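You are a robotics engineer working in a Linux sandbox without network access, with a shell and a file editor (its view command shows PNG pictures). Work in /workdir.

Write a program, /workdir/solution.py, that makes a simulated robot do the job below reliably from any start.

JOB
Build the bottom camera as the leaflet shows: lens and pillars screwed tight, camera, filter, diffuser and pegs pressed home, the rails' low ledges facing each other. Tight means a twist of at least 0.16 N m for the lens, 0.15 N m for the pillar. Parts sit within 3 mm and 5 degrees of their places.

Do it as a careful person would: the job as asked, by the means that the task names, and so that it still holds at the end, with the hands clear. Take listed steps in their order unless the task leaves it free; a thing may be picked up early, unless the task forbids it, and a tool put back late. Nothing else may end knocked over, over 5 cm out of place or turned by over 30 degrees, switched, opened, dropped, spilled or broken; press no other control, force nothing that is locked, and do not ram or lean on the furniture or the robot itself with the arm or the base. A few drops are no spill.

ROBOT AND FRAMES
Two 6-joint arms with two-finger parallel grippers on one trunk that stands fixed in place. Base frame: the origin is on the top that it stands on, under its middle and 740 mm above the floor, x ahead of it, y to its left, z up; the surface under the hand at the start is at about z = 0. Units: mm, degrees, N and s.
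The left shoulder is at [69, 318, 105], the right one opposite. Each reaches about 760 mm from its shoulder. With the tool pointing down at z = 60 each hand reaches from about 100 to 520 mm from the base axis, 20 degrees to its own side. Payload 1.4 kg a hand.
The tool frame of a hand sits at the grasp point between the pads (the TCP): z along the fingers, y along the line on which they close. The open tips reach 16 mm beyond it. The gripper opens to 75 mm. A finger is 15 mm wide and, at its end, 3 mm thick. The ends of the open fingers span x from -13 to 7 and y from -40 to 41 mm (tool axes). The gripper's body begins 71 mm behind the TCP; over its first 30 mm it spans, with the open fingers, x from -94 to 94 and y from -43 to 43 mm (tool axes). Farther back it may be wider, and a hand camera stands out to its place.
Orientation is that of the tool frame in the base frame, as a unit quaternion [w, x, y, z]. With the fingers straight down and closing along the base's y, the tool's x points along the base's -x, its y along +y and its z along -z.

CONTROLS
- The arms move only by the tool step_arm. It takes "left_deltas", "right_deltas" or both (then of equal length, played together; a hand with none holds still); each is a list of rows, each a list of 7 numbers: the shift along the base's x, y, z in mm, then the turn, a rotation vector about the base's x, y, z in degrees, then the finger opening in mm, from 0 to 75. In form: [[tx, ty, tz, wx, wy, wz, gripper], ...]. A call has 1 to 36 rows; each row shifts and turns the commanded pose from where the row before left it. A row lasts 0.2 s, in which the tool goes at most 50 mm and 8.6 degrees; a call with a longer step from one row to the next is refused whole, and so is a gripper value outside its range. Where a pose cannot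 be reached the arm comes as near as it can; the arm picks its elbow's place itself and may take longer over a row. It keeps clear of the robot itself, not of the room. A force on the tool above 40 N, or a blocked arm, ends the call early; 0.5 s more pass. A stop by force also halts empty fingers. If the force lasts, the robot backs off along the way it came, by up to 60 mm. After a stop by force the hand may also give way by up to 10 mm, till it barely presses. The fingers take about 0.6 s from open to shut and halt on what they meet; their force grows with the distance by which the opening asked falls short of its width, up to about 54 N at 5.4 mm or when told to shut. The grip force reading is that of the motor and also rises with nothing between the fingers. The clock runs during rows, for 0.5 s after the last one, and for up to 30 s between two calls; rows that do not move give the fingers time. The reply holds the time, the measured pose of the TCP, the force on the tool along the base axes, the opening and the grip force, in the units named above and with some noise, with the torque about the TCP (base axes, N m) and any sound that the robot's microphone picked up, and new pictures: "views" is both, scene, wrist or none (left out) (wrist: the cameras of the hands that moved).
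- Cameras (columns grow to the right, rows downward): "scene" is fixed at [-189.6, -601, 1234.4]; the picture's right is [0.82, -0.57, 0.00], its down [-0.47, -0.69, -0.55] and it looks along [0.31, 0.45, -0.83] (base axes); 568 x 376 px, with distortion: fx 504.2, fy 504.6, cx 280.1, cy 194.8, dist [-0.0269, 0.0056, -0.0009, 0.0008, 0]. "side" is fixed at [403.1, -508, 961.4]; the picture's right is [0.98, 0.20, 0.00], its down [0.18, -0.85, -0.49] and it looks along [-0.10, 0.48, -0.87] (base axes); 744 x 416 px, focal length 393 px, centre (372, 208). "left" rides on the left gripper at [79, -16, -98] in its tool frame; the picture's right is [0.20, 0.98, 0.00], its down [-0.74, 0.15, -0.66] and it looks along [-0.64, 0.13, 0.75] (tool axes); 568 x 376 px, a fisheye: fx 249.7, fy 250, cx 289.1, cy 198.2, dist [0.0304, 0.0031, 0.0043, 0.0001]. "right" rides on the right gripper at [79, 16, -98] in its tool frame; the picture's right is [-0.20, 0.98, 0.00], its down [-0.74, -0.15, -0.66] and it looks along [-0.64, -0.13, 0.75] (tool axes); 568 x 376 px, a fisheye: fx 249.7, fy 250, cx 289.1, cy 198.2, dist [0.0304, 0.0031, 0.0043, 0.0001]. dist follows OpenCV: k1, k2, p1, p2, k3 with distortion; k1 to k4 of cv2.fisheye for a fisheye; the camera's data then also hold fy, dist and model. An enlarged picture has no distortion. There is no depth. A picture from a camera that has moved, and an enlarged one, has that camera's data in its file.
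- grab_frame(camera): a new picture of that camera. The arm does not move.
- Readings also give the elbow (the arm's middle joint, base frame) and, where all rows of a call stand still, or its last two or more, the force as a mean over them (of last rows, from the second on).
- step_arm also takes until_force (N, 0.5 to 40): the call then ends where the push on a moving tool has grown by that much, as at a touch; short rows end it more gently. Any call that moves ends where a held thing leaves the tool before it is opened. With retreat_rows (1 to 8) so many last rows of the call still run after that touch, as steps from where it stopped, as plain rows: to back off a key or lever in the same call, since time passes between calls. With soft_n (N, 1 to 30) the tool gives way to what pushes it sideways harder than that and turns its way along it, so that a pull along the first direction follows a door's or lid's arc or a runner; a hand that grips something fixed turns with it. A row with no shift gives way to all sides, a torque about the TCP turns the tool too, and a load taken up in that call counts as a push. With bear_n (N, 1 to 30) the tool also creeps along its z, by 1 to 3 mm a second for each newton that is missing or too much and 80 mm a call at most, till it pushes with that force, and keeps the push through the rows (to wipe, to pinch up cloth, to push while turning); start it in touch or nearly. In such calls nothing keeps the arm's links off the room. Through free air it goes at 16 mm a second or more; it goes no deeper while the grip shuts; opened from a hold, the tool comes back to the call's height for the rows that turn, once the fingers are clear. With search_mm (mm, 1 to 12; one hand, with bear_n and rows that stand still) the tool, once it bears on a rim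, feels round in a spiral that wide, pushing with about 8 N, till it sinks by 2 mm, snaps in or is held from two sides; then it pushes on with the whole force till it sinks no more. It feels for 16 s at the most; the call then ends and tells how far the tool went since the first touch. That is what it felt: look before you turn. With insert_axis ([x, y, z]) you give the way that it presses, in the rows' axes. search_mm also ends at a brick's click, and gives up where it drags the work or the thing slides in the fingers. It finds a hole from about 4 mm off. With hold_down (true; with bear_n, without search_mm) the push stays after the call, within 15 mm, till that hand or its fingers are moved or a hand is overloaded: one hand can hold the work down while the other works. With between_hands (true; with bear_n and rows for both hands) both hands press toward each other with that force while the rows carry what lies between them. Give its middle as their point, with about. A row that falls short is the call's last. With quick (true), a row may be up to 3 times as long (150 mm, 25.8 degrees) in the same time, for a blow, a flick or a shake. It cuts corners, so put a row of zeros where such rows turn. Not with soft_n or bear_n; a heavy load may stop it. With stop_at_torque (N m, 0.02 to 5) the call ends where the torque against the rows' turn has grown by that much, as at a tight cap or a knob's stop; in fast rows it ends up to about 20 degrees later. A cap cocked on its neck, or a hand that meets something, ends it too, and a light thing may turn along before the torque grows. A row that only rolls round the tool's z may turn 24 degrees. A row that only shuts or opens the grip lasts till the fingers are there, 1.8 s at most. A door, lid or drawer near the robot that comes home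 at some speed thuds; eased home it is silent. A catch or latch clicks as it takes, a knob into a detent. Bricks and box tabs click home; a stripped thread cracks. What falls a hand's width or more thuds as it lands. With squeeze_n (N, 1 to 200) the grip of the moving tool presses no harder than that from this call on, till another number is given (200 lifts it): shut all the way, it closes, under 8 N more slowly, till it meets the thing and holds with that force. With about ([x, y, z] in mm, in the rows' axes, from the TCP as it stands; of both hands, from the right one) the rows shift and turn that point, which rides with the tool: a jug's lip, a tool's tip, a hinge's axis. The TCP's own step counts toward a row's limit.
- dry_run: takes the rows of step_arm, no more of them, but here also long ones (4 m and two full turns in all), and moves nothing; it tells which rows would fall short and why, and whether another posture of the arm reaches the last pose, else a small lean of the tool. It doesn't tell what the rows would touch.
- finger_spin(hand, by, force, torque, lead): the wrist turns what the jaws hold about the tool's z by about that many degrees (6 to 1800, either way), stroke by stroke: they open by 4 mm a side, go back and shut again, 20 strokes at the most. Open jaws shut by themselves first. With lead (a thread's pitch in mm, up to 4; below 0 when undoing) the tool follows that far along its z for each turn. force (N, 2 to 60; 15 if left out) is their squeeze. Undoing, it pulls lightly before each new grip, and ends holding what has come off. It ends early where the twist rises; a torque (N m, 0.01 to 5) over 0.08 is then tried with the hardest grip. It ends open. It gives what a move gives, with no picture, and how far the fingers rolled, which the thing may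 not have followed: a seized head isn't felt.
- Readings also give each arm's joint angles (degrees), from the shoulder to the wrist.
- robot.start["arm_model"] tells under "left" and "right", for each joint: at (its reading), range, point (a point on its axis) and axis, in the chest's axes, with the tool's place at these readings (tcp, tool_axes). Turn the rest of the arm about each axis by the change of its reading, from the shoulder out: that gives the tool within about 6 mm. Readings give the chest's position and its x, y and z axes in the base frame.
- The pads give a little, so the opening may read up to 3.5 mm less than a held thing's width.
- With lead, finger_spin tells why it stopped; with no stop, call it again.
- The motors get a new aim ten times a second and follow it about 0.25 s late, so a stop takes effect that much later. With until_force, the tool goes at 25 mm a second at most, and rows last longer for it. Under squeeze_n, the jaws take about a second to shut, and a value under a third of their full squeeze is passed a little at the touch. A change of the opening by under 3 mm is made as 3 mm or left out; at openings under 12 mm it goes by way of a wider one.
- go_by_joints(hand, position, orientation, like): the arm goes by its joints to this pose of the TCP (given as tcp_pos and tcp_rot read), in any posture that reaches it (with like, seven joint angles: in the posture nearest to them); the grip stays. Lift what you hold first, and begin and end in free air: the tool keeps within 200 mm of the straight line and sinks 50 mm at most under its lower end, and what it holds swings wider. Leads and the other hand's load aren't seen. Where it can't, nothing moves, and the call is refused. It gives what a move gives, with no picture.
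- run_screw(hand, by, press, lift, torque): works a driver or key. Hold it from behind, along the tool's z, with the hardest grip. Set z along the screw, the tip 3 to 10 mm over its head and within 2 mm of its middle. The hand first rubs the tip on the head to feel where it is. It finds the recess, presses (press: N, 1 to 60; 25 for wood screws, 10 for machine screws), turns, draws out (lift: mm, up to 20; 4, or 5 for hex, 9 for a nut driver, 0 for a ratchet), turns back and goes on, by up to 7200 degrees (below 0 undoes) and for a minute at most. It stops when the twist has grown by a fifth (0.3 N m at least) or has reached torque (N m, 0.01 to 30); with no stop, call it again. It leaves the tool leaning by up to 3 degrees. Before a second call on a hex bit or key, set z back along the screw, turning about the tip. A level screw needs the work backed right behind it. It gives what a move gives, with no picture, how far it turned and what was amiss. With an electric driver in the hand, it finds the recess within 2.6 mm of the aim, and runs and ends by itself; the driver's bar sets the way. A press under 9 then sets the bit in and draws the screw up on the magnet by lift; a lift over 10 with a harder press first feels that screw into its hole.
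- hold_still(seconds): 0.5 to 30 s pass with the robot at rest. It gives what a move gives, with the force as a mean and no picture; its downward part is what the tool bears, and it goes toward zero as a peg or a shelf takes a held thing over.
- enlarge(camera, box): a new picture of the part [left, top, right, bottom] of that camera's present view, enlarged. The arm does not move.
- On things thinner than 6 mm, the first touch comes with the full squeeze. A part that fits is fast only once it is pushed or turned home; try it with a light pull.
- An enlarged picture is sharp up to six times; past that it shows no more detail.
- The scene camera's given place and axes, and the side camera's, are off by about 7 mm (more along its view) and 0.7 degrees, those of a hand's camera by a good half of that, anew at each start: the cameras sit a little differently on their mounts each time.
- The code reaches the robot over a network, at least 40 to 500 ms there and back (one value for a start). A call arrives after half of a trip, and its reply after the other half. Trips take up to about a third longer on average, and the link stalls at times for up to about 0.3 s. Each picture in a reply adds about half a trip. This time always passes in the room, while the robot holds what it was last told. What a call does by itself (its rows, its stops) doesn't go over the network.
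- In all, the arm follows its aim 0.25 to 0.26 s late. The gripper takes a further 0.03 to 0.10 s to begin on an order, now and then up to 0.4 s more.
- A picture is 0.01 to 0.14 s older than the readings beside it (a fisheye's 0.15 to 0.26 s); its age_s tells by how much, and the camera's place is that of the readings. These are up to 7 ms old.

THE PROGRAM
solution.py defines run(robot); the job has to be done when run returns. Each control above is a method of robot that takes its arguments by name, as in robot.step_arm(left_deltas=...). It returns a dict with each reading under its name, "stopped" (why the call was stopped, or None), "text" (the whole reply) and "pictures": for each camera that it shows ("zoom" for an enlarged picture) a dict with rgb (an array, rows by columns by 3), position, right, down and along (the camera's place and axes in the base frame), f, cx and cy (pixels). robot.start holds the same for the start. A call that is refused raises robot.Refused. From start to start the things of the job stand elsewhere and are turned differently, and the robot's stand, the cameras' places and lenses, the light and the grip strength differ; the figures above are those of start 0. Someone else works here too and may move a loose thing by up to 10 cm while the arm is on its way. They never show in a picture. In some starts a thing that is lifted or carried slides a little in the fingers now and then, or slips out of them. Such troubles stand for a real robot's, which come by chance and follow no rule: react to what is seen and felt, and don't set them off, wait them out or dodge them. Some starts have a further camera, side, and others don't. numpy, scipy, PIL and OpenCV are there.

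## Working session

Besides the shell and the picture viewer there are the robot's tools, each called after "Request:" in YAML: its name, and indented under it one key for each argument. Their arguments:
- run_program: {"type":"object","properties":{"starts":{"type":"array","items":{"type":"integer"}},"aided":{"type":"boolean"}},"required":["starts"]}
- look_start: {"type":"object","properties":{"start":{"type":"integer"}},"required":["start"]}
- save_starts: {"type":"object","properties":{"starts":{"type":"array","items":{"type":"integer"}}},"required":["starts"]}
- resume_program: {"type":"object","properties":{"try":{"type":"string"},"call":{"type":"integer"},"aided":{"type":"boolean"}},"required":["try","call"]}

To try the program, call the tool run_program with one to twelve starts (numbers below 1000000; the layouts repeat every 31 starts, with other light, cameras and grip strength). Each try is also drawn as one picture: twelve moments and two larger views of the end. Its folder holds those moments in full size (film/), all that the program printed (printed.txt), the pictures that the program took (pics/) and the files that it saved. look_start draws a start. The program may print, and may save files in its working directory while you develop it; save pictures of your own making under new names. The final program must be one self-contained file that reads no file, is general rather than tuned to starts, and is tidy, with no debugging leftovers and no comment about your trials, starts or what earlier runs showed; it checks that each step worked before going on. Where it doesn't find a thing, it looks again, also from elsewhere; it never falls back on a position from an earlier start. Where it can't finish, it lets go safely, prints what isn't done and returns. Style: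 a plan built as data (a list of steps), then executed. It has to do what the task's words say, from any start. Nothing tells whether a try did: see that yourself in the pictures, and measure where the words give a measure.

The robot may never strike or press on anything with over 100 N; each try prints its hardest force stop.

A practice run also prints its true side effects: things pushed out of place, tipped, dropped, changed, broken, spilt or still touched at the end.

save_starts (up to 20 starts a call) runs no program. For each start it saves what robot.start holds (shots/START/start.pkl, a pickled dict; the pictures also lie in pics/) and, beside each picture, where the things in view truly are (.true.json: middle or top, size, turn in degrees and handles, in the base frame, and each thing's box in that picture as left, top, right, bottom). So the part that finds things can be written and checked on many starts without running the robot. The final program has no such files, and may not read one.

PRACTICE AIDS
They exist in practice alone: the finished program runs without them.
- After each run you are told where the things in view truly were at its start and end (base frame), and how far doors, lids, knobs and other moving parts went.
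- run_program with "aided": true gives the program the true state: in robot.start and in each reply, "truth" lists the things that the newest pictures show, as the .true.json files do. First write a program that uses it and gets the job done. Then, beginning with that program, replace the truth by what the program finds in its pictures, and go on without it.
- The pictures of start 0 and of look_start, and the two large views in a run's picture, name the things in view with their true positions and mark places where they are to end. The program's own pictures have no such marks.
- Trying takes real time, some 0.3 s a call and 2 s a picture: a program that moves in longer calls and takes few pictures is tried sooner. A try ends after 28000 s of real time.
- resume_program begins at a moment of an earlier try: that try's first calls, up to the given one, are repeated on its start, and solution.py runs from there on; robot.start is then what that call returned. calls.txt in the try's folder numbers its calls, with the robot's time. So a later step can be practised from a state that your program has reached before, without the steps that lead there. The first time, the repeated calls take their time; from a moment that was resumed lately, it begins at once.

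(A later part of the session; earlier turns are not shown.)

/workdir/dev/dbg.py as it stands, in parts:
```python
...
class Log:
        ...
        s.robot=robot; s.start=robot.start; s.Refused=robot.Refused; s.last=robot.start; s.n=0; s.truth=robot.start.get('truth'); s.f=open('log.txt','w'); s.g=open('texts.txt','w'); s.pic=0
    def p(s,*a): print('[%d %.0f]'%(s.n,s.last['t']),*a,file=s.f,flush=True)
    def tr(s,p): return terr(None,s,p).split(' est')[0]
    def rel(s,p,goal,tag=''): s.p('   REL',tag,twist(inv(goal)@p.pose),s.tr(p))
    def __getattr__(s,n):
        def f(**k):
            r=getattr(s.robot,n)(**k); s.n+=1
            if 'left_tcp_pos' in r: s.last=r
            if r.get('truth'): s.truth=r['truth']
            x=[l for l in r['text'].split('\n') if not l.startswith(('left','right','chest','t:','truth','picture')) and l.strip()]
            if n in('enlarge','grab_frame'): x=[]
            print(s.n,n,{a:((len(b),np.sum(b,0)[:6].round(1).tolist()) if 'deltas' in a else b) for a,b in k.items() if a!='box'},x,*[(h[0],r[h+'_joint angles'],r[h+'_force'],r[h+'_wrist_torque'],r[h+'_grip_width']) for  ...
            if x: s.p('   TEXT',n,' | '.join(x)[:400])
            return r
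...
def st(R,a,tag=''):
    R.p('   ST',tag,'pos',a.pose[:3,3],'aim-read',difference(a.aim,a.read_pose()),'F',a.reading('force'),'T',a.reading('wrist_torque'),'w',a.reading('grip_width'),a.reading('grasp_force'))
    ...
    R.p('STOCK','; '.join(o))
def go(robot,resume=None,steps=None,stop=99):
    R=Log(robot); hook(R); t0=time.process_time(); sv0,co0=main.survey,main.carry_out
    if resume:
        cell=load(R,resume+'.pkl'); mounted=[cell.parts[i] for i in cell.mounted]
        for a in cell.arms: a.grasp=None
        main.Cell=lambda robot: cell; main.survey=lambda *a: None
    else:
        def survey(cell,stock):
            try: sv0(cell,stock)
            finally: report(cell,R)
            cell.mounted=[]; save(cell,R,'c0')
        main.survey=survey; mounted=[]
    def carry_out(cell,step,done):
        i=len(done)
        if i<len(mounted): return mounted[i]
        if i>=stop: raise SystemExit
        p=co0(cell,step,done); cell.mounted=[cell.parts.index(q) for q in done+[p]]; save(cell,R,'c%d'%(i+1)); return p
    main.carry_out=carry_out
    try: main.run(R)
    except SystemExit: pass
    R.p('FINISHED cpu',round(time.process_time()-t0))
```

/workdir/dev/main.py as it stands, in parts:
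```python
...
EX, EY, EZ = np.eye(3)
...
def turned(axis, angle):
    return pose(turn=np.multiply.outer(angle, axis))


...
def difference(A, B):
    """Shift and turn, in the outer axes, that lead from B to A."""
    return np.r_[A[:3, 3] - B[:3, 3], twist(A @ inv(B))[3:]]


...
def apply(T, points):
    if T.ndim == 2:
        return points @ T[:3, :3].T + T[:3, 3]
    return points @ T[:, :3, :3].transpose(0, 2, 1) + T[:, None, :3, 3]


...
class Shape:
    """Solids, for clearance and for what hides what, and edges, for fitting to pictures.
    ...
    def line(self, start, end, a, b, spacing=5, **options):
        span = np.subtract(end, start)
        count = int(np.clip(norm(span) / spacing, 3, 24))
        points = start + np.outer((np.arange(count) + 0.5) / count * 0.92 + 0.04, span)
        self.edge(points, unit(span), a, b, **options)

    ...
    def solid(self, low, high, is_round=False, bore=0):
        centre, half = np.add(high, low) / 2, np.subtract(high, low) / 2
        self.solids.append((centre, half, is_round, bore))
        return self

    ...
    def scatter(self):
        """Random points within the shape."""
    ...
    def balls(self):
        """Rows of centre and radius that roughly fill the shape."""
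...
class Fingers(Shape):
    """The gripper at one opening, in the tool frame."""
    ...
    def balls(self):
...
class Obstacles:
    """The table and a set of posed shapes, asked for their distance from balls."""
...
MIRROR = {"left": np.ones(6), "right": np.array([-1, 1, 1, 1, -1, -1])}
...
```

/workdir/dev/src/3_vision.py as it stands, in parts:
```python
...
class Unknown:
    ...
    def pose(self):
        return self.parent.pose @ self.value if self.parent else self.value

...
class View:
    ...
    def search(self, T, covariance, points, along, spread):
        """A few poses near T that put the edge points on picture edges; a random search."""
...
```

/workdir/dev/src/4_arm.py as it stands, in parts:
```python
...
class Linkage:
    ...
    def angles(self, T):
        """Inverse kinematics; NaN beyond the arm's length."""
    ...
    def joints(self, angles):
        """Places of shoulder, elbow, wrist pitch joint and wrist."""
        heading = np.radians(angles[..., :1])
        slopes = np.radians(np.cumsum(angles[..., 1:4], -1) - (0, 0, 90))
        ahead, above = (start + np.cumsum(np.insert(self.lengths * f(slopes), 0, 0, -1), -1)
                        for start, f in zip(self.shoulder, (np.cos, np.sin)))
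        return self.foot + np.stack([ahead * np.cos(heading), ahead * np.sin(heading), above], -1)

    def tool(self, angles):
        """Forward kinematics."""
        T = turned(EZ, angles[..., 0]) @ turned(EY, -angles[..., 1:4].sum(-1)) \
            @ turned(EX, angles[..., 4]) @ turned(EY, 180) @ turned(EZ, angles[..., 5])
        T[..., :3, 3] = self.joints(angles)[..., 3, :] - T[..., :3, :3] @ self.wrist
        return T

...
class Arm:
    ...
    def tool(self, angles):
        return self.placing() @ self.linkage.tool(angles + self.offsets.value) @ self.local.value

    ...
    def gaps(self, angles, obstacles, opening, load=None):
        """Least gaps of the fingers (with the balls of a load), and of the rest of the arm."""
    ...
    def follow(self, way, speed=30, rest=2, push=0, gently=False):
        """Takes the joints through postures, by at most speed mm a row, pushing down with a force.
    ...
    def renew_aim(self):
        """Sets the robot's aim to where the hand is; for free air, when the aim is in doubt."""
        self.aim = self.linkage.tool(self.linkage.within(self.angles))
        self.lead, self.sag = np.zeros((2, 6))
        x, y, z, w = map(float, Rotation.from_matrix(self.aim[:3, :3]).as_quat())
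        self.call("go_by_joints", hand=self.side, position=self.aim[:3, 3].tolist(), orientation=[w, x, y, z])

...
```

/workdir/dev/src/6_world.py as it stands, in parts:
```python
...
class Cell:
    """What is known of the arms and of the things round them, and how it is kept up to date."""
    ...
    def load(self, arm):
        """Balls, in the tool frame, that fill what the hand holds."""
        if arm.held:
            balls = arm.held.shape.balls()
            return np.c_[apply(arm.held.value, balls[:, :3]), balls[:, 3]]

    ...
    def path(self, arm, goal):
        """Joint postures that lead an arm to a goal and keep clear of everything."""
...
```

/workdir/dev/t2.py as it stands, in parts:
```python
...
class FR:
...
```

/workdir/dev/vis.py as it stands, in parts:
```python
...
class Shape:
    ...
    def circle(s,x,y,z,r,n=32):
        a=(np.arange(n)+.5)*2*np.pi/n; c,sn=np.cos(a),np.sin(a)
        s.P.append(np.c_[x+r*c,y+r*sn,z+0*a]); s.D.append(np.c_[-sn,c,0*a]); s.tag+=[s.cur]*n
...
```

```bash
cd /workdir; cat runs/032_start1/texts.txt | cut -c1-250; python - <<'EOF'
import re
s=open('dev/dbg.py').read()
s=s.replace("""if not l.startswith(('left','right','chest','t:','truth','picture')) and l.strip()]""","""if not re.match(r"(left|right)(_(tcp|force|mean|wrist|grip|grasp|joint|elbow)| joints allow)|chest|t:|truth|picture",l) and l.strip()]""")
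s=s.replace("""            r=getattr(s.robot,n)(**k); s.n+=1
""","""            if time.time()-s.t0>s.wall: s.p('WALL LIMIT'); raise SystemExit
            r=getattr(s.robot,n)(**k); s.n+=1
""")
s=s.replace("s.pic=0","s.pic=0; s.t0=time.time(); s.wall=4200; s.troubles=99")
s=s.replace("""    def p(s,*a): print('[%d %.0f]'%(s.n,s.last['t']),*a,file=s.f,flush=True)
""","""    def p(s,*a):
        print('[%d %.0f]'%(s.n,s.last['t']),*a,file=s.f,flush=True)
        if isinstance(a[0],str) and a[0]=='TROUBLE':
            s.troubles-=1
            if s.troubles<=0: raise SystemExit
""")
s=s.replace("def go(robot,resume=None,steps=None,stop=99):\n    R=Log(robot);","def go(robot,resume=None,steps=None,stop=99,wall=4200,troubles=6):\n    R=Log(robot); R.wall=wall; R.troubles=troubles;")
open('dev/dbg.py','w').write(s)
EOF
cat > solution.py <<'EOF'
import sys; sys.path.insert(0,'/workdir/dev')
from dbg import *
def run(robot):
    R=Log(robot); cell=Cell(R); a=cell.arms[0]; a.renew_aim()
    P=R.p
    a.follow([np.array([a.angles[0],105,-82,0,0,0])]); a.follow([np.array([-20,105,-82,0,0,0])])
    def T(x,y,z,yaw): return pose((x,y,z))@turned(EZ,yaw)@turned(EY,180)
    a.follow([a.linkage.angles(T(152,218,200,90))]); st(R,a)
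    P('DRY',R.dry_run(left_deltas=[[0,0,-10,0,0,0,39]]*12)['text'])
    a.follow([a.linkage.angles(T(152,218,84,90))]); st(R,a)
    a.renew_aim();  st(R,a)
    for k in range(3):
        a.follow([a.linkage.angles(T(152,218,84,90))],8); st(R,a)
    for y in range(75,-170,-15):
        P('DRY',R.dry_run(left_deltas=[[0,0,0,0,0,-7.5,39]]*2)['text'])
        a.follow([a.linkage.angles(T(152,218,84,y))],8); st(R,a,y)
EOF
```

```text
1 go_by_joints {'hand': 'left', 'position': [186.69999999999996, 629.7, 109.60000000000002], 'orientation': [-0.003999798015300187, -0.008999545534425453, 0.9999495038250531, 0.0019998990076501807]} [] ('l', [-62.4, 22.2, 0.0, 81.5, 76.3, 90.6, -61.4
2 step_arm {'left_deltas': (11, [-16.9, -123.6, 109.5, 14.2, -22.4, 60.2])} [] ('l', [-62.2, -15.7, 0.0, 96.3, 76.2, 90.0, 0.0], [1.1, 1.0, 2.6], [0.05, 0.05, -0.02], 75.0)
3 step_arm {'left_deltas': (14, [112.3, -291.3, 1.3, -0.2, 0.6, -82.9])} [] ('l', [20.7, -14.5, 0.0, 95.5, 76.5, 89.1, 0.6], [-2.3, 1.2, -3.0], [-0.06, -0.04, -0.04], 75.0)
4 step_arm {'left_deltas': (16, [-68.9, -21.4, -7.6, -31.9, 18.5, 103.9])} [] ('l', [23.0, -33.9, 0.0, 110.3, 85.7, 90.4, 113.0], [1.9, 0.4, 2.9], [-0.05, -0.07, -0.04], 75.0)
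5 step_arm {'left_deltas': (8, [-61.6, 23.5, -130.6, 5.2, 15.3, -0.6])} [] ('l', [23.0, -40.0, 0.0, 134.4, 82.2, 90.4, 113.1], [1.1, -1.4, 1.6], [0.08, 0.01, 0.02], 75.0)
6 step_arm {'left_deltas': (3, [0.0, 0.0, 0.0, -0.0, 0.0, -0.0]), 'squeeze_n': 200} [] ('l', [23.2, -40.0, 0.0, 134.5, 81.7, 90.4, 113.1], [1.8, -0.5, 1.7], [0.06, 0.03, -0.01], 38.9)
7 dry_run {'left_deltas': (35, [0.0, 0.0, 0.0, 0.0, 0.0, -262.5])} ['every row is in reach']
8 step_arm {'left_deltas': (35, [0.0, 0.0, 0.0, 0.0, 0.0, -262.5])} [] ('l', [60.8, -33.0, 0.0, 131.5, 83.5, 92.4, -109.8], [2.2, -1.2, 2.1], [-0.03, 0.05, 0.03], 38.9)
9 step_arm {'left_deltas': (1, [0, 0, 0, 0, 0, 0])} [] ('l', [60.8, -33.2, 0.0, 131.6, 83.5, 92.4, -111.0], [1.1, -2.0, 0.3], [-0.03, 0.03, 0.01], 38.9)
10 step_arm {'left_deltas': (4, [0.0, 0.0, 0.0, 0.0, 0.0, 30.0])} [] ('l', [60.4, -27.4, 0.0, 130.1, 82.2, 92.0, -84.9], [-1.7, 1.3, -2.2], [0.09, -0.04, -0.08], 38.9)
```

Request:
run_program:
  starts: [1]
  aided: true

```text
start 1: the program ran to its end; ended at 45 s after 44 calls; force stops 0; side effects: none; picture: runs/033_start1/film.png
truly, at the start (base frame, mm): camera base middle [191.0, 133.0, 13.0], turned -100.0 degrees; carrier plate middle [159.0, -113.0, 20.0], turned 72.0 degrees; ring light middle [350.0, -291.0, 14.0], turned -2.0 degrees; board rail middle [435.0, 189.0, 8.0], turned -99.0 degrees; board rail middle [400.0, 46.0, 8.0], turned -159.0 degrees; camera middle [338.0, 316.0, 23.0], turned 104.0 degrees; lens middle [505.0, 600.0, 17.0], turned 18.0 degrees; lens filter middle [527.0, 505.0, 6.0], turned -95.0 degrees; pillar middle [286.0, 461.0, 13.0], turned -162.0 degrees; pillar middle [230.0, 325.0, 13.0], turned 75.0 degrees; pillar middle [343.0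, 225.0, 13.0], turned -67.0 degrees; pillar middle [87.0, 479.0, 13.0], turned 165.0 degrees; diffuser ring middle [564.0, -165.0, 8.0], turned -128.0 degrees; brass peg middle [440.0, 521.0, 40.0], turned -100.0 degrees; brass peg middle [432.0, 472.0, 40.0], turned -100.0 degrees; brass peg middle [424.0, 422.0, 40.0], turned -100.0 degrees
truly, at the end (base frame, mm): camera base middle [191.0, 133.0, 13.0], turned -100.0 degrees; carrier plate middle [159.0, -113.0, 20.0], turned 72.0 degrees; ring light middle [350.0, -291.0, 14.0], turned -2.0 degrees; board rail middle [435.0, 189.0, 8.0], turned -99.0 degrees; board rail middle [400.0, 46.0, 8.0], turned -159.0 degrees; camera middle [338.0, 316.0, 23.0], turned 104.0 degrees; lens middle [505.0, 600.0, 17.0], turned 18.0 degrees; lens filter middle [527.0, 505.0, 6.0], turned -95.0 degrees; pillar middle [286.0, 461.0, 13.0], turned -162.0 degrees; pillar middle [230.0, 325.0, 13.0], turned 75.0 degrees; pillar middle [343.0, 225.0, 13.0], turned -67.0 degrees; pillar middle [87.0, 479.0, 13.0], turned 165.0 degrees; diffuser ring middle [564.0, -165.0, 8.0], turned -128.0 degrees; brass peg middle [440.0, 521.0, 40.0], turned -100.0 degrees; brass peg middle [432.0, 472.0, 40.0], turned -100.0 degrees; brass peg middle [424.0, 422.0, 40.0], turned -100.0 degrees
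```

```bash
cd /workdir; cat runs/033_start1/log.txt | cut -c1-400
```

```text
[4 11]    ST  pos [216.1 190.9 217.4] aim-read [-2.86  2.53 -4.58  0.67  0.83  0.58] F [1.3 0.2 2.3] T [-0.04 -0.07 -0.03] w 75.0 0.0
[5 11]    TEXT dry_run every row is in reach
[5 11] DRY every row is in reach
[6 13]    TEXT step_arm left hand out of reach, approached as far as the arm can: row 5 (row 5: the arm would meet the robot's body; short by 5.0 mm and 1.0 degrees)
[6 13]    ST  pos [165.1 213.1 108.4] aim-read [-11.27   7.11 -27.01   1.32   2.13   0.61] F [ 1.4 -1.1  1.6] T [0.01 0.04 0.  ] w 75.0 0.0
[7 14]    ST  pos [166.6 212.2 108.5] aim-read [-1.5   0.9  -0.1   0.08  0.41 -0.  ] F [ 0.3 -0.4 -0.6] T [-0.06 -0.02  0.01] w 75.0 0.0
[8 15]    TEXT step_arm left hand out of reach, approached as far as the arm can: row 1 (row 1: the arm would meet the robot's body; short by 6.0 mm and 1.0 degrees)
[8 15]    ST  pos [166.6 212.1 108.5] aim-read [-15.01   4.87 -26.27   0.32   2.97  -0.63] F [ 0.4 -0.4  0. ] T [ 0.   -0.04  0.02] w 75.0 0.1
[9 16]    ST  pos [166.5 212.2 108.5] aim-read [-14.91   4.77 -26.27   0.32   2.97  -0.63] F [0.6 0.3 0.8] T [-0.03 -0.01  0.  ] w 75.0 0.0
[10 17]    ST  pos [166.5 212.2 108.4] aim-read [-14.91   4.77 -26.17   0.32   2.97  -0.63] F [-1.1  0.2  0.9] T [-0.05  0.01 -0.04] w 75.0 0.0
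[11 17]    TEXT dry_run every row is in reach
[11 17] DRY every row is in reach
[12 19]    ST 75 pos [159.6 216.4 101. ] aim-read [ -8.69   0.96 -21.37  -0.12   1.44  -0.98] F [-2.9 -1.1 -1.2] T [0.02 0.06 0.  ] w 75.0 0.0
[13 19]    TEXT dry_run every row is in reach
[13 19] DRY every row is in reach
[14 20]    ST 60 pos [157.5 216.2 100.6] aim-read [ -7.81   0.05 -20.96   0.22   1.18  -1.1 ] F [-2.   0.1 -2.2] T [0.08 0.02 0.08] w 75.0 0.1
[15 20]    TEXT dry_run every row is in reach
[15 20] DRY every row is in reach
[16 22]    ST 45 pos [158.5 219.  100.7] aim-read [ -7.52   0.63 -21.93   1.3    0.52  -1.19] F [-2.5  0.2 -2. ] T [0.05 0.04 0.03] w 75.0 0.0
[17 22]    TEXT dry_run every row is in reach
[17 22] DRY every row is in reach
[18 24]    ST 30 pos [160.2 221.  101.6] aim-read [ -9.12  -1.25 -22.79   1.36   0.22  -1.75] F [-1.8  1.9 -1.3] T [0.08 0.02 0.08] w 75.0 0.1
[19 24]    TEXT dry_run every row is in reach
[19 24] DRY every row is in reach
[20 25]    ST 15 pos [160.  221.2 101.6] aim-read [ -8.77  -1.38 -22.73   1.26  -0.13  -1.75] F [-0.6  1.9 -1.8] T [0.03 0.04 0.03] w 75.0 0.0
[21 25]    TEXT dry_run every row is in reach
[21 25] DRY every row is in reach
[22 27]    ST 0 pos [160.1 221.  102.1] aim-read [ -8.67  -1.14 -23.16   1.42  -0.91  -1.82] F [-0.6  0.9 -1.1] T [0.07 0.09 0.02] w 75.0 0.1
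[23 27]    TEXT dry_run every row is in reach
[23 27] DRY every row is in reach
[24 29]    ST -15 pos [160.9 220.9 105.2] aim-read [ -8.69  -1.43 -23.36   1.19  -1.42  -1.74] F [-0.4  1.3 -1.5] T [0.07 0.03 0.04] w 75.0 0.0
[25 29]    TEXT dry_run every row is in reach
[25 29] DRY every row is in reach
[26 30]    ST -30 pos [161.  220.4 105.4] aim-read [ -8.58  -1.02 -23.45   1.15  -2.06  -1.33] F [-1.6  0.9 -1.7] T [0.04 0.05 0.07] w 75.0 0.0
[27 30]    TEXT dry_run every row is in reach
[27 30] DRY every row is in reach
[28 32]    ST -45 pos [162.3 219.9 105.3] aim-read [ -9.68  -0.64 -23.26   0.84  -2.41  -1.58] F [-2.   1.5 -2. ] T [0.05 0.   0.06] w 75.0 0.0
[29 32]    TEXT dry_run every row is in reach
[29 32] DRY every row is in reach
[30 34]    ST -60 pos [164.4 218.2 105.4] aim-read [-11.6    0.89 -23.28   0.79  -2.37  -1.5 ] F [-0.6  1.9 -1.1] T [ 0.02 -0.03  0.03] w 75.0 0.1
[31 34]    TEXT dry_run every row is in reach
[31 34] DRY every row is in reach
[32 35]    ST -75 pos [166.3 214.8 105.6] aim-read [-13.34   4.09 -23.42   0.46  -2.55  -1.68] F [ 0.3  0.9 -0.8] T [-0.04 -0.01  0.03] w 75.0 0.0
[33 35]    TEXT dry_run every row is in reach
[33 35] DRY every row is in reach
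[34 37]    ST -90 pos [167.3 211.9 107.3] aim-read [-14.22   6.77 -25.07   0.19  -2.6   -1.64] F [1.9 0.1 0.8] T [-0.03  0.02  0.02] w 75.0 0.0
[35 37]    TEXT dry_run every row is in reach
[35 37] DRY every row is in reach
[36 39]    ST -105 pos [166.5 210.3 108.1] aim-read [-13.33   8.14 -25.83   0.02  -2.4   -1.61] F [ 1.8 -0.7  1.2] T [-0.05  0.06  0.02] w 75.0 0.0
[37 39]    TEXT dry_run every row is in reach
[37 39] DRY every row is in reach
[38 40]    ST -120 pos [167.  210.6 108.6] aim-read [-13.79   7.6  -26.31  -0.69  -2.28  -1.67] F [ 2.3 -1.   2.1] T [-0.07  0.03  0.04] w 75.0 0.2
[39 40]    TEXT dry_run every row is in reach
[39 40] DRY every row is in reach
[40 42]    ST -135 pos [167.1 210.2 108.9] aim-read [-13.88   7.78 -26.61  -0.96  -1.74  -1.54] F [ 2.  -1.5  1.3] T [-0.07  0.04  0.05] w 75.0 0.0
[41 42]    TEXT dry_run every row is in reach
[41 42] DRY every row is in reach
[42 44]    ST -150 pos [167.2 209.8 109. ] aim-read [-14.02   7.98 -26.72  -1.25  -1.45  -1.6 ] F [ 2.  -0.8  1.6] T [-0.07  0.02  0.04] w 75.0 0.1
[43 44]    TEXT dry_run every row is in reach
[43 44] DRY every row is in reach
[44 45]    ST -165 pos [167.  209.9 109.6] aim-read [-13.88   7.75 -27.34  -1.3   -0.52  -1.41] F [ 1.8 -1.4  1. ] T [-0.06  0.04  0.02] w 75.0 0.0
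```

```bash
cd /workdir; cat > solution.py <<'EOF'
import sys; sys.path.insert(0,'/workdir/dev')
from dbg import *
def run(robot):
    s=int(os.getcwd().split('start')[-1]); R=Log(robot); cell=Cell(R); a=cell.arms[s%2]; rng=np.random.default_rng(s); M=MIRROR[a.side]
    for b in cell.arms:
        b.renew_aim(); b.follow([np.array([b.angles[0],105,-82,0,0,0])])
    b=cell.arms[1-s%2]; b.follow([MIRROR[b.side]*(60,110,-100,30,0,0)])
    a.follow([M*(-25,100,-90,20,0,0)]); a.renew_aim()
    out=[]; t0=time.time()
    while len(out)<700 and time.time()-t0<420:
        h=rng.uniform(-120,70); r=rng.uniform(60,260); p=a.linkage.foot+(r*np.cos(np.radians(h)),M[0]*r*np.sin(np.radians(h)),rng.uniform(5,200))
        if rng.random()<0.25: p=np.array([rng.uniform(-50,200),rng.uniform(-150,150),rng.uniform(5,200)])
        T=pose(p)@turned(EZ,rng.uniform(0,360))@turned(EX,rng.uniform(0,1)**2*90)@turned(EZ,rng.uniform(0,360))@turned(EY,180)
        q=a.linkage.angles(T)
        if not np.minimum(q-a.linkage.low,a.linkage.high-q).min()>3 or abs(q[4])>70 or abs(q[0])>130: continue
        way=a.linkage.tool(np.linspace(a.angles,q,9)); way[0]=a.aim
        rows=[[*map(float,difference(y,x)),40.] for x,y in zip(way,way[1:])]
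        try: t=robot.dry_run(**{a.side+'_deltas':rows})['text']
        except robot.Refused as e: t='REFUSED '+str(e)
        out.append((q*M,t))
    pickle.dump((out,a.angles*M),open('dry.pkl','wb'))
    for q,t in out[:25]: R.p(q,t)
EOF
```

```text
(no output)
```

Request:
run_program:
  starts: [0,1,2,3]
  aided: true

```text
start 0: the program ran to its end; ended at 113 s after 707 calls; force stops 0; side effects: none; picture: runs/034_start0/film.png
truly, at the start (base frame, mm): camera base middle [321.0, 129.0, 13.0], turned -90.0 degrees; carrier plate middle [341.0, -121.0, 22.0], turned -67.0 degrees; ring light middle [210.0, -368.0, 14.0], turned 118.0 degrees; board rail middle [193.0, 178.0, 8.0], turned -90.0 degrees; board rail middle [459.0, 91.0, 8.0], turned -78.0 degrees; camera middle [274.0, 295.0, 23.0], turned 29.0 degrees; lens middle [226.0, 567.0, 17.0], turned 123.0 degrees; lens filter middle [264.0, 483.0, 6.0], turned 12.0 degrees; pillar middle [265.0, 375.0, 13.0], turned 160.0 degrees; pillar middle [360.0, 367.0, 13.0], turned 99.0 degrees; pillar middle [73.0, 484.0, 13.0], turned -133.0 degrees; pillar middle [442.0, 599.0, 13.0], turned 156.0 degrees; diffuser ring middle [559.0, -111.0, 8.0], turned -87.0 degrees; brass peg middle [447.0, 499.0, 40.0], turned -82.0 degrees; brass peg middle [454.0, 450.0, 40.0], turned -82.0 degrees; brass peg middle [461.0, 400.0, 40.0], turned -82.0 degrees
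truly, at the end (base frame, mm): camera base middle [321.0, 129.0, 13.0], turned -90.0 degrees; carrier plate middle [341.0, -121.0, 22.0], turned -67.0 degrees; ring light middle [210.0, -368.0, 14.0], turned 118.0 degrees; board rail middle [193.0, 178.0, 8.0], turned -90.0 degrees; board rail middle [459.0, 91.0, 8.0], turned -78.0 degrees; camera middle [274.0, 295.0, 23.0], turned 29.0 degrees; lens middle [226.0, 567.0, 17.0], turned 123.0 degrees; lens filter middle [264.0, 483.0, 6.0], turned 12.0 degrees; pillar middle [265.0, 375.0, 13.0], turned 160.0 degrees; pillar middle [360.0, 367.0, 13.0], turned 99.0 degrees; pillar middle [73.0, 484.0, 13.0], turned -133.0 degrees; pillar middle [442.0, 599.0, 13.0], turned 156.0 degrees; diffuser ring middle [559.0, -111.0, 8.0], turned -87.0 degrees; brass peg middle [447.0, 499.0, 40.0], turned -82.0 degrees; brass peg middle [454.0, 450.0, 40.0], turned -82.0 degrees; brass peg middle [461.0, 400.0, 40.0], turned -82.0 degrees

start 1: the program ran to its end; ended at 128 s after 707 calls; force stops 0; side effects: none; picture: runs/034_start1/film.png
truly, at the start (base frame, mm): camera base middle [191.0, 133.0, 13.0], turned -100.0 degrees; carrier plate middle [159.0, -113.0, 20.0], turned 72.0 degrees; ring light middle [350.0, -291.0, 14.0], turned -2.0 degrees; board rail middle [435.0, 189.0, 8.0], turned -99.0 degrees; board rail middle [400.0, 46.0, 8.0], turned -159.0 degrees; camera middle [338.0, 316.0, 23.0], turned 104.0 degrees; lens middle [505.0, 600.0, 17.0], turned 18.0 degrees; lens filter middle [527.0, 505.0, 6.0], turned -95.0 degrees; pillar middle [286.0, 461.0, 13.0], turned -162.0 degrees; pillar middle [230.0, 325.0, 13.0], turned 75.0 degrees; pillar middle [343.0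, 225.0, 13.0], turned -67.0 degrees; pillar middle [87.0, 479.0, 13.0], turned 165.0 degrees; diffuser ring middle [564.0, -165.0, 8.0], turned -128.0 degrees; brass peg middle [440.0, 521.0, 40.0], turned -100.0 degrees; brass peg middle [432.0, 472.0, 40.0], turned -100.0 degrees; brass peg middle [424.0, 422.0, 40.0], turned -100.0 degrees
truly, at the end (base frame, mm): camera base middle [191.0, 133.0, 13.0], turned -100.0 degrees; carrier plate middle [159.0, -113.0, 20.0], turned 72.0 degrees; ring light middle [350.0, -291.0, 14.0], turned -2.0 degrees; board rail middle [435.0, 189.0, 8.0], turned -99.0 degrees; board rail middle [400.0, 46.0, 8.0], turned -159.0 degrees; camera middle [338.0, 316.0, 23.0], turned 104.0 degrees; lens middle [505.0, 600.0, 17.0], turned 18.0 degrees; lens filter middle [527.0, 505.0, 6.0], turned -95.0 degrees; pillar middle [286.0, 461.0, 13.0], turned -162.0 degrees; pillar middle [230.0, 325.0, 13.0], turned 75.0 degrees; pillar middle [343.0, 225.0, 13.0], turned -67.0 degrees; pillar middle [87.0, 479.0, 13.0], turned 165.0 degrees; diffuser ring middle [564.0, -165.0, 8.0], turned -128.0 degrees; brass peg middle [440.0, 521.0, 40.0], turned -100.0 degrees; brass peg middle [432.0, 472.0, 40.0], turned -100.0 degrees; brass peg middle [424.0, 422.0, 40.0], turned -100.0 degrees

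start 2: the program ran to its end; ended at 53 s after 707 calls; force stops 0; side effects: none; picture: runs/034_start2/film.png
truly, at the start (base frame, mm): camera base middle [323.0, 250.0, 13.0], turned -90.0 degrees; carrier plate middle [186.0, -26.0, 19.0], turned -151.0 degrees; ring light middle [287.0, -234.0, 14.0], turned 59.0 degrees; board rail middle [434.0, 325.0, 8.0], turned 100.0 degrees; board rail middle [432.0, 60.0, 8.0], turned -90.0 degrees; camera middle [243.0, 449.0, 23.0], turned 46.0 degrees; lens middle [424.0, 706.0, 17.0], turned 47.0 degrees; lens filter middle [195.0, 309.0, 6.0], turned 134.0 degrees; pillar middle [141.0, 170.0, 13.0], turned 163.0 degrees; pillar middle [299.0, 709.0, 13.0], turned -131.0 degrees; pillar middle [267.0, 596.0, 13.0], turned -91.0 degrees; pillar middle [131.0, 484.0, 13.0], turned 56.0 degrees; diffuser ring middle [520.0, -119.0, 8.0], turned 99.0 degrees; brass peg middle [446.0, 607.0, 40.0], turned -130.0 degrees; brass peg middle [414.0, 569.0, 40.0], turned -130.0 degrees; brass peg middle [382.0, 531.0, 40.0], turned -130.0 degrees
truly, at the end (base frame, mm): camera base middle [323.0, 250.0, 13.0], turned -90.0 degrees; carrier plate middle [186.0, -26.0, 19.0], turned -151.0 degrees; ring light middle [287.0, -234.0, 14.0], turned 59.0 degrees; board rail middle [434.0, 325.0, 8.0], turned 100.0 degrees; board rail middle [432.0, 60.0, 8.0], turned -90.0 degrees; camera middle [243.0, 449.0, 23.0], turned 46.0 degrees; lens middle [424.0, 706.0, 17.0], turned 47.0 degrees; lens filter middle [195.0, 309.0, 6.0], turned 134.0 degrees; pillar middle [141.0, 170.0, 13.0], turned 163.0 degrees; pillar middle [299.0, 709.0, 13.0], turned -131.0 degrees; pillar middle [267.0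, 596.0, 13.0], turned -91.0 degrees; pillar middle [131.0, 484.0, 13.0], turned 56.0 degrees; diffuser ring middle [520.0, -119.0, 8.0], turned 99.0 degrees; brass peg middle [446.0, 607.0, 40.0], turned -130.0 degrees; brass peg middle [414.0, 569.0, 40.0], turned -130.0 degrees; brass peg middle [382.0, 531.0, 40.0], turned -130.0 degrees

start 3: the program ran to its end; ended at 159 s after 707 calls; force stops 0; side effects: none; picture: runs/034_start3/film.png
truly, at the start (base frame, mm): camera base middle [214.0, 118.0, 13.0], turned -156.0 degrees; carrier plate middle [387.0, -130.0, 21.0], turned 11.0 degrees; ring light middle [256.0, -357.0, 14.0], turned 60.0 degrees; board rail middle [496.0, 129.0, 8.0], turned -83.0 degrees; board rail middle [450.0, 63.0, 8.0], turned -89.0 degrees; camera middle [374.0, 5.0, 23.0], turned 75.0 degrees; lens middle [188.0, 453.0, 17.0], turned -133.0 degrees; lens filter middle [473.0, 558.0, 6.0], turned 52.0 degrees; pillar middle [252.0, 470.0, 13.0], turned 96.0 degrees; pillar middle [382.0, 115.0, 13.0], turned 65.0 degrees; pillar middle [285.0, 300.0, 13.0], turned -112.0 degrees; pillar middle [566.0, 435.0, 13.0], turned -171.0 degrees; diffuser ring middle [459.0, -342.0, 8.0], turned 90.0 degrees; brass peg middle [418.0, 447.0, 40.0], turned -98.0 degrees; brass peg middle [411.0, 398.0, 40.0], turned -98.0 degrees; brass peg middle [404.0, 348.0, 40.0], turned -98.0 degrees
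truly, at the end (base frame, mm): camera base middle [214.0, 118.0, 13.0], turned -156.0 degrees; carrier plate middle [387.0, -130.0, 21.0], turned 11.0 degrees; ring light middle [256.0, -357.0, 14.0], turned 60.0 degrees; board rail middle [496.0, 129.0, 8.0], turned -83.0 degrees; board rail middle [450.0, 63.0, 8.0], turned -89.0 degrees; camera middle [374.0, 5.0, 23.0], turned 75.0 degrees; lens middle [188.0, 453.0, 17.0], turned -133.0 degrees; lens filter middle [473.0, 558.0, 6.0], turned 52.0 degrees; pillar middle [252.0, 470.0, 13.0], turned 96.0 degrees; pillar middle [382.0, 115.0, 13.0], turned 65.0 degrees; pillar middle [285.0, 300.0, 13.0], turned -112.0 degrees; pillar middle [566.0, 435.0, 13.0], turned -171.0 degrees; diffuser ring middle [459.0, -342.0, 8.0], turned 90.0 degrees; brass peg middle [418.0, 447.0, 40.0], turned -98.0 degrees; brass peg middle [411.0, 398.0, 40.0], turned -98.0 degrees; brass peg middle [404.0, 348.0, 40.0], turned -98.0 degrees
```

```bash
cd /workdir; cat runs/034_start1/log.txt | cut -c1-420 | head -24; python -c "
import pickle
for s in range(4): print(len(pickle.load(open(f'runs/034_start{s}/dry.pkl','rb'))[0]))"
```

```text
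[7 12] [-26.17  67.42 -89.64   6.13  -1.08  24.22] every row is in reach
[7 12] [ -61.23   94.99 -125.32   23.09    6.59   55.92] every row is in reach
[7 12] [ -41.96  107.09 -128.37   18.06   -5.29  -58.44] every row is in reach
[7 12] [-89.39  61.34 -54.89  -6.33   0.07  71.13] every row is in reach
[7 12] [ -82.17  100.08 -124.12   29.05  -11.65   90.56] every row is in reach
[7 12] [-106.48   65.44  -87.43   10.83    6.76   21.91] right hand would fall short: row 7, 8 (row 7: the arm would meet the robot's body; short by 42.0 mm and 12.0 degrees; no clear posture reaches the last pose from here)
[7 12] [ -53.48  141.97 -133.98   -5.99   18.61   37.39] right hand would fall short: row 6, 7, 8 (row 6: the arm would meet the robot's body; short by 5.0 mm and 1.0 degrees; no clear posture reaches the last pose from here)
[7 12] [  50.64  107.27 -116.32    9.11    1.08 -103.82] every row is in reach
[7 12] [  55.08  112.52 -153.75   -2.95  -34.98  -15.73] right hand would fall short: row 5, 6, 7, 8 (row 5: the arm would meet the robot's body; short by 6.0 mm and 3.0 degrees; no clear posture reaches the last pose from here)
[7 12] [-102.1    97.53 -107.59   10.6     1.29  106.92] right hand would fall short: row 7, 8 (row 7: the arm would meet the robot's body; short by 3.0 mm and 2.0 degrees; no clear posture reaches the last pose from here)
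[7 12] [  17.58  103.07 -116.13   13.29   -3.64   -7.93] every row is in reach
[7 12] [ -37.54   89.39 -105.51   12.78    2.08   87.6 ] every row is in reach
[7 12] [ -60.47  109.98 -108.86   13.01   29.69  -49.51] every row is in reach
[7 12] [ -41.68   90.31 -140.95   18.49   45.9   -30.67] right hand would fall short: row 6, 7, 8 (row 6: the arm would meet the robot's body; short by 25.0 mm and 6.0 degrees; no clear posture reaches the last pose from here)
[7 12] [ -94.68  101.48 -122.35   20.74   -1.61   21.35] every row is in reach
[7 12] [ 111.53   69.22 -151.36    0.25    6.1    17.62] right hand would fall short: row 4, 5, 6, 7, 8 (row 4: the arm would meet the robot's body; short by 24.0 mm and 6.0 degrees; no clear posture reaches the last pose from here)
[7 12] [-71.88  68.04 -75.96  13.54 -12.25  97.21] every row is in reach
[7 12] [  57.26  108.48 -130.2    22.92   -0.24  -37.96] every row is in reach
[7 12] [ -34.63  124.62 -139.43    6.23   26.72  -18.92] right hand would fall short: row 5, 6, 7, 8 (row 5: the arm would meet the robot's body; short by 3.0 mm and 0.0 degrees; no clear posture reaches the last pose from here)
[7 12] [ -21.66   98.34 -115.65   17.78  -36.86   15.97] every row is in reach
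[7 12] [ -91.71  134.55 -132.49   -0.04    6.1   -59.7 ] right hand would fall short: row 7, 8 (row 7: the arm would meet the robot's body; short by 25.0 mm and 2.0 degrees; no clear posture reaches the last pose from here)
[7 12] [  80.76  125.84 -121.07    0.02   -2.96  -22.19] every row is in reach
[7 12] [ -39.94   93.26 -106.14    5.11    2.25   39.07] every row is in reach
[7 12] [   2.92  141.77 -136.3     2.78  -36.8    86.75] right hand would fall short: row 7, 8 (row 7: the arm would meet the robot's body; short by 11.0 mm and 3.0 degrees; no clear posture reaches the last pose from here)
700
700
700
700
```

```bash
cd /workdir/dev; cat > t5.py <<'EOF'
from t2 import *
d=pickle.load(open('/workdir/shots/1/start.pkl','rb')); R=FR(); R.start=d; cell=Cell(R); a=cell.arms[0]; L=a.linkage
Q=[];Y=[]
for s in range(4):
    out,q0=pickle.load(open(f'/workdir/runs/034_start{s}/dry.pkl','rb'))
    for q,t in out:
        way=np.linspace(q0,q,9)
        if 'every row' in t: Q+=[way[7],way[8]]; Y+=[0,0]
        elif "robot's body" in t:
            m=re.search(r'\(row (\d+): the arm would meet.*?short by ([\d.]+) mm',t)
            if not m: continue
            k=int(m[1]); Q+=[way[k-1],way[k]]; Y+=[0,1]
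Q=np.array(Q);Y=np.array(Y); print(len(Y),Y.sum(),len(set(re.sub(r'[\d.,]+ ?','',t) for q,t in out)),set(re.sub(r'[\d.,]+ ?','',t) for q,t in out))
T=L.tool(Q); J=L.joints(Q)
cam=apply(a.camera_place.value,np.array([(-8,0,-11),(8,0,-11)]))
B=np.vstack([Fingers.BODY,np.c_[cam,(18,18)],Fingers(40).balls()]); print(B[:18].round())
P=apply(T,B[:,:3]); r=B[:,3]
def seg(P,A,Bb):
    u=Bb-A; t=(((P-A[:,None])*u[:,None]).sum(-1)/(u*u).sum(-1)[:,None]).clip(0,1); return norm(P-A[:,None]-t[...,None]*u[:,None],axis=-1)
up=(seg(P,J[:,0],J[:,1])-r).min(1)
def cyl(c,R_,H): return (np.maximum(norm(P[...,:2]-c[:2],axis=-1)-R_,P[...,2]-H)-r).min(1)
col=cyl(L.foot,60,150)
mastS=Shape().solid((-55,-55,0),(55,55,130),True).solid((-200,-40,130),(35,40,900))
mast=Obstacles([(pose(),mastS)],cell.bench); mast.FAR=100.; mg=mast.gaps(P,r,floor=-999)
fore=(seg(P[:,18:],J[:,1],J[:,2])-r[18:]).min(1)
import matplotlib; matplotlib.use('Agg'); import matplotlib.pyplot as plt
f,ax=plt.subplots(2,2,figsize=(14,11)); ax=ax.ravel(); c=np.where(Y,'r','b')
k=mg>70; ax[0].scatter(up[k],col[k],c=c[k],s=5); ax[0].set(xlabel='upper',ylabel='col',xlim=(0,150),ylim=(-30,100))
k=(up>90)&(col>50); ax[1].scatter(mg[k],T[k,2,3],c=c[k],s=5); ax[1].set(xlabel='mast',ylabel='z')
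# closest ball centres to the mast among free / blocked
i=(norm(P[...,:2],axis=-1)-r).argmin(1); X=P[np.arange(len(P)),i]; D=norm(X[:,:2],axis=1)-r[i]; k&=D<130
ax[2].scatter(D[k],X[k,2],c=c[k],s=5); ax[3].scatter(X[k,0],X[k,1],c=c[k],s=5); ax[3].axis('equal')
plt.savefig('/workdir/pics/self.png',dpi=70)
pickle.dump((Q,Y,P,r,J,T),open('/tmp/self.pkl','wb'))
EOF
python t5.py
```

```text
5576 995 10 {'right hand would fall short: row (row : the arm would meet the other arm; short by mm and degrees; no clear posture reaches the last pose from here; it does with the tool turned by [] degrees about the base axes)', "right hand would fall short: row (row : the arm would meet the robot's body; short by mm and degrees; another posture of the arm reaches the last pose)", 'right hand would fall short: row (row : the arm would meet the other arm; short by mm and degrees; another posture of the arm reaches the last pose)', "right hand would fall short: row (row : the arm would meet the robot's body; short by mm and degrees; no clear posture reaches the last pose from here; it does with the tool turned by [--] degrees about the base axes)", "right hand would fall short: row (row : the arm would meet the robot's body; short by mm and degrees; no clear posture reaches the last pose from here; it does with the tool turned by [] degrees about the base axes)", "right hand would fall short: row (row : the arm would meet the robot's body; short by mm and degrees; no clear posture reaches the last pose from here; it does with the tool turned by [-] degrees about the base axes)", "right hand would fall short: row (row : the arm would meet the robot's body; short by mm and degrees; no clear posture reaches the last pose from here; it does with the tool turned by [---] degrees about the base axes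)", 'every row is in reach', "right hand would fall short: row (row : the arm would meet the robot's body; short by mm and degrees; no clear posture reaches the last pose from here)", 'right hand would fall short: row (row : the arm would meet the other arm; short by mm and degrees; no clear posture reaches the last pose from here)'}
[[ -80.  -30.  -84.   17.]
 [ -80.    0.  -84.   17.]
 [ -80.   30.  -84.   17.]
 [ -54.  -30.  -84.   17.]
 [ -54.    0.  -84.   17.]
 [ -54.   30.  -84.   17.]
 [ -28.  -30.  -84.   17.]
 [ -28.    0.  -84.   17.]
 [ -28.   30.  -84.   17.]
 [  -2.  -30.  -84.   17.]
 [  -2.    0.  -84.   17.]
 [  -2.   30.  -84.   17.]
 [ -44.    0. -115.   38.]
 [ -44.    0. -140.   38.]
 [ -44.    0. -166.   38.]
 [  25.    0. -125.   15.]
 [  84.  -27. -107.   18.]
 [  88.  -11. -107.   18.]]Traceback (most recent call last):
  File "/workdir/dev/t5.py", line 26, in <module>
    import matplotlib; matplotlib.use('Agg'); import matplotlib.pyplot as plt
    ^^^^^^^^^^^^^^^^^
ModuleNotFoundError: No module named 'matplotlib'
```

```bash
cd /workdir/dev; python - <<'EOF'
s=open('t5.py').read()
i=s.index('import matplotlib'); 
s=s[:i].replace("; print(len(Y),Y.sum(),len(set(re.sub(r'[\\d.,]+ ?','',t) for q,t in out)),set(re.sub(r'[\\d.,]+ ?','',t) for q,t in out))","").replace("; print(B[:18].round())","")+'''
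def sc(x,y,lab,xl,yl,name):
    im=np.full((460,560,3),255,np.uint8); U=lambda a,b:(int(40+(a-xl[0])/(xl[1]-xl[0])*510),int(430-(b-yl[0])/(yl[1]-yl[0])*420))
    for g in np.linspace(*xl,11): cv2.line(im,U(g,yl[0]),U(g,yl[1]),(225,225,225)); cv2.putText(im,'%.0f'%g,(U(g,0)[0]-10,448),0,.4,(0,0,0))
    for g in np.linspace(*yl,11): cv2.line(im,U(xl[0],g),U(xl[1],g),(225,225,225)); cv2.putText(im,'%.0f'%g,(2,U(0,g)[1]),0,.4,(0,0,0))
    for a_,b_,l in zip(x,y,lab): cv2.circle(im,U(a_,b_),2,(0,0,255) if l else (255,0,0),-1)
    cv2.putText(im,name,(60,25),0,.6,(0,120,0),2); return im
if __name__=='__main__':
    k=mg>70; i1=sc(up[k],col[k],Y[k],(0,150),(-30,120),'upper / col')
    k=(up>70)&(col>50); i2=sc(mg[k],T[k,2,3],Y[k],(-20,100),(0,300),'mast / z')
    i=(norm(P[...,:2],axis=-1)-r).argmin(1); X=P[np.arange(len(P)),i]; D=norm(X[:,:2],axis=1)-r[i]; k&=D<150
    cv2.imwrite('/workdir/pics/self.png',np.vstack([np.hstack([i1,i2]),np.hstack([sc(D[k],X[k,2],Y[k],(-20,150),(0,400),'D / z'),sc(X[k,0],X[k,1],Y[k],(-200,200),(-200,200),'xy')])]))
'''
open('t5.py','w').write(s)
EOF
python t5.py
```

```text
(no output)
```

View /workdir/pics/self.png

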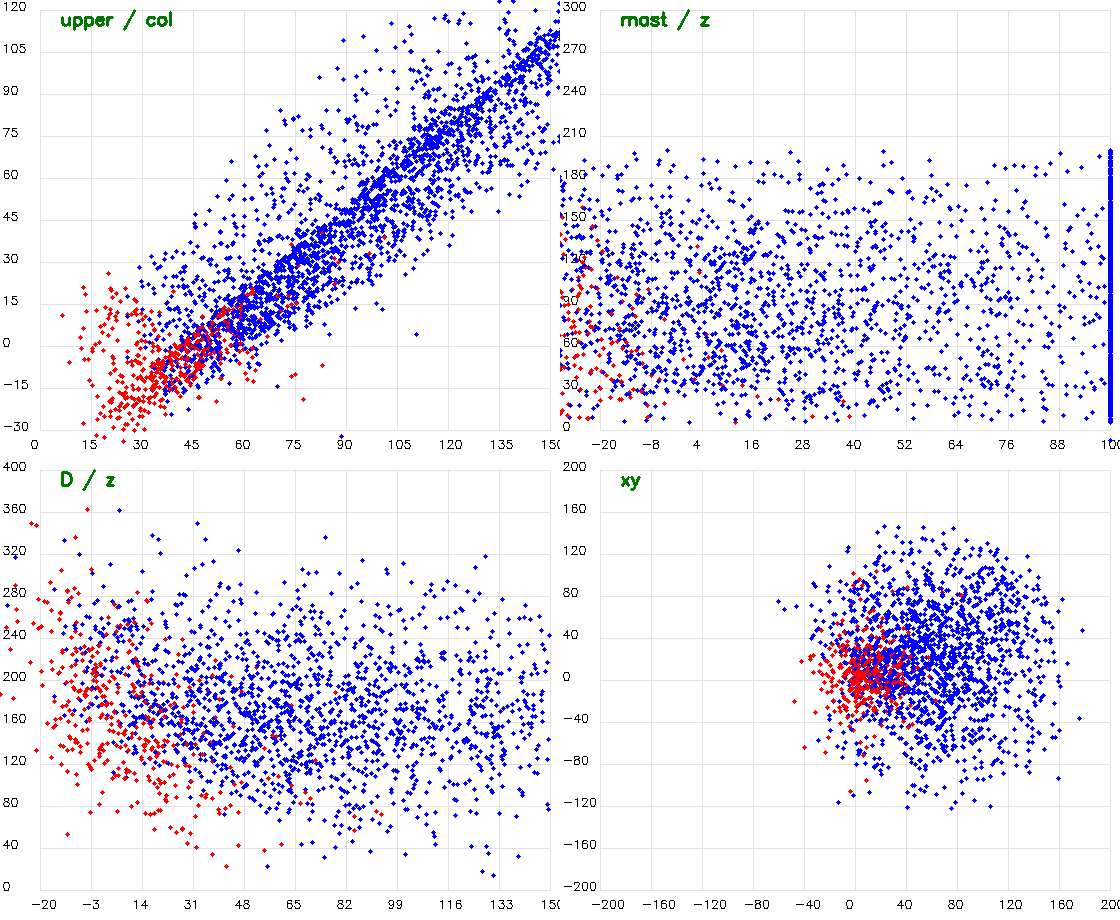

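```bash
cd /workdir/dev; cat > t6.py <<'EOF'
from t5 import *
from scipy.optimize import minimize
k=mg>45; Qk,Yk,Pk,Jk=Q[k],Y[k],P[k],J[k]
# hand balls in the turning shoulder frame
h=np.radians(Qk[:,0])[:,None]; D=Pk-L.foot; X=np.stack([D[...,0]*np.cos(h)+D[...,1]*np.sin(h),-D[...,0]*np.sin(h)+D[...,1]*np.cos(h),D[...,2]],-1)
U=seg(Pk,Jk[:,0],Jk[:,1])
grp=np.r_[[0]*12,1,1,1,2,3,3,[4]*(len(r)-18)]
def box(X,c,half):
    q=np.abs(X-c)-half; return norm(q.clip(0),axis=-1)+q.max(-1).clip(None,0)
def model(p,parts=False):
    rr=r+np.r_[0,p[:4]][grp]
    g=[(U-rr).min(1)-p[4],(box(X,(p[5],0,0),np.array([p[6],p[7],p[8]]))-rr).min(1)-p[9],(box(D,(0,0,0),np.array([p[10],p[11],p[12]]))-rr).min(1)-p[9]]
    return np.array(g) if parts else np.min(g,0)
def loss(p): g=model(p); return np.logaddexp(0,np.where(Yk,g,-g)/2).clip(None,6).mean()
best=None
for p0 in ([0,0,0,0,33,20,30,30,140,15,40,100,20],[0,0,5,5,33,10,40,40,160,10,50,50,60]):
    o=minimize(loss,p0,method='Powell',options=dict(maxfev=2500)); g=model(o.x); print(o.x,o.fun,'missed',[(Yk&(g>m)).sum() for m in (0,3,6,10)],'over',[((1-Yk)&(g<m)).sum() for m in (0,3,6,10)],Yk.sum(),(1-Yk).sum())
    print(np.bincount(model(o.x,True).argmin(0)[Yk==1]))
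    bad=np.flatnonzero(Yk&(g>6)); 
    for i in bad[:12]: print(Qk[i].round(),g[i].round(),L.tool(Qk[i])[:3,3].round())
EOF
time python t6.py
```

```text
[-35.86   1.23 -19.2   -6.64  52.6   27.62  30.2   14.94 134.09  15.84  28.6  111.6   53.49] 0.10795024111839335 missed [np.int64(75), np.int64(37), np.int64(10), np.int64(2)] over [np.int64(75), np.int64(129), np.int64(207), np.int64(334)] 521 3078
[158 271  92]
[ -30.  119. -129.    9.   -6.   74.] 7.0 [179. 259.  49.]
[  38.  124. -119.   -4.   14.  -68.] 6.0 [146. 367.  99.]
[ -59.   98. -121.    3.   -9.   77.] 11.0 [139. 200.  43.]
[ -10.  128. -134.   41.   -8.   10.] 6.0 [267. 247.  68.]
[  66.  111. -124.   -1.   -6.  -68.] 9.0 [152. 364.  71.]
[ -48.  117. -124.    8.  -10.   40.] 12.0 [141. 209.  66.]
[ -75.  137. -120.   16.   10.    6.] 7.0 [134. 153. 134.]
[  50.  117. -129.    8.    3.  -73.] 7.0 [162. 368.  47.]
[  47.  109. -134.   22.   -2.  -21.] 6.0 [152. 366.  11.]
[ -55.   86. -123.   -5.    3.   93.] 6.0 [150. 260.  38.]
[ -88.73  -37.22 -453.06    6.27   33.     12.85   39.99   21.24  124.22   11.47   28.06  106.27   45.93] 0.31526521241459415 missed [np.int64(189), np.int64(162), np.int64(143), np.int64(125)] over [np.int64(68), np.int64(110), np.int64(156), np.int64(226)] 521 3078
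[  0 380 141]
[ -20.  117. -124.   17.    2.   16.] 43.0 [206. 265.  64.]
[  42.  123. -122.    8.    8.   21.] 17.0 [128. 411.  89.]
[ -64.  117. -122.   10.   15.  -10.] 26.0 [149. 199.  77.]
[  -0.  107. -129.   11.   26.  -32.] 13.0 [153. 350.  39.]
[   7.  134. -133.   37.   -2.   -3.] 74.0 [263. 315.  84.]
[  44.  108. -122.   19.   -9.   13.] 61.0 [186. 401.  52.]
[  24.   94. -121.   11.  -12.   15.] 41.0 [180. 328.  38.]
[  15.  124. -122.   14.    3.   12.] 42.0 [200. 356.  93.]
[  14.  103. -128.   26.  -39.   15.] 73.0 [230. 243.  46.]
[  37.  115. -131.   18.    7.  -15.] 16.0 [147. 377.  32.]
[ -31.  106. -132.   18.   -7.  -11.] 9.0 [131. 224.  19.]
[  30.  119. -123.    9.    1.    6.] 28.0 [160. 368.  75.]
real	6m40.353s
user	6m30.297s
sys	0m1.308s
```

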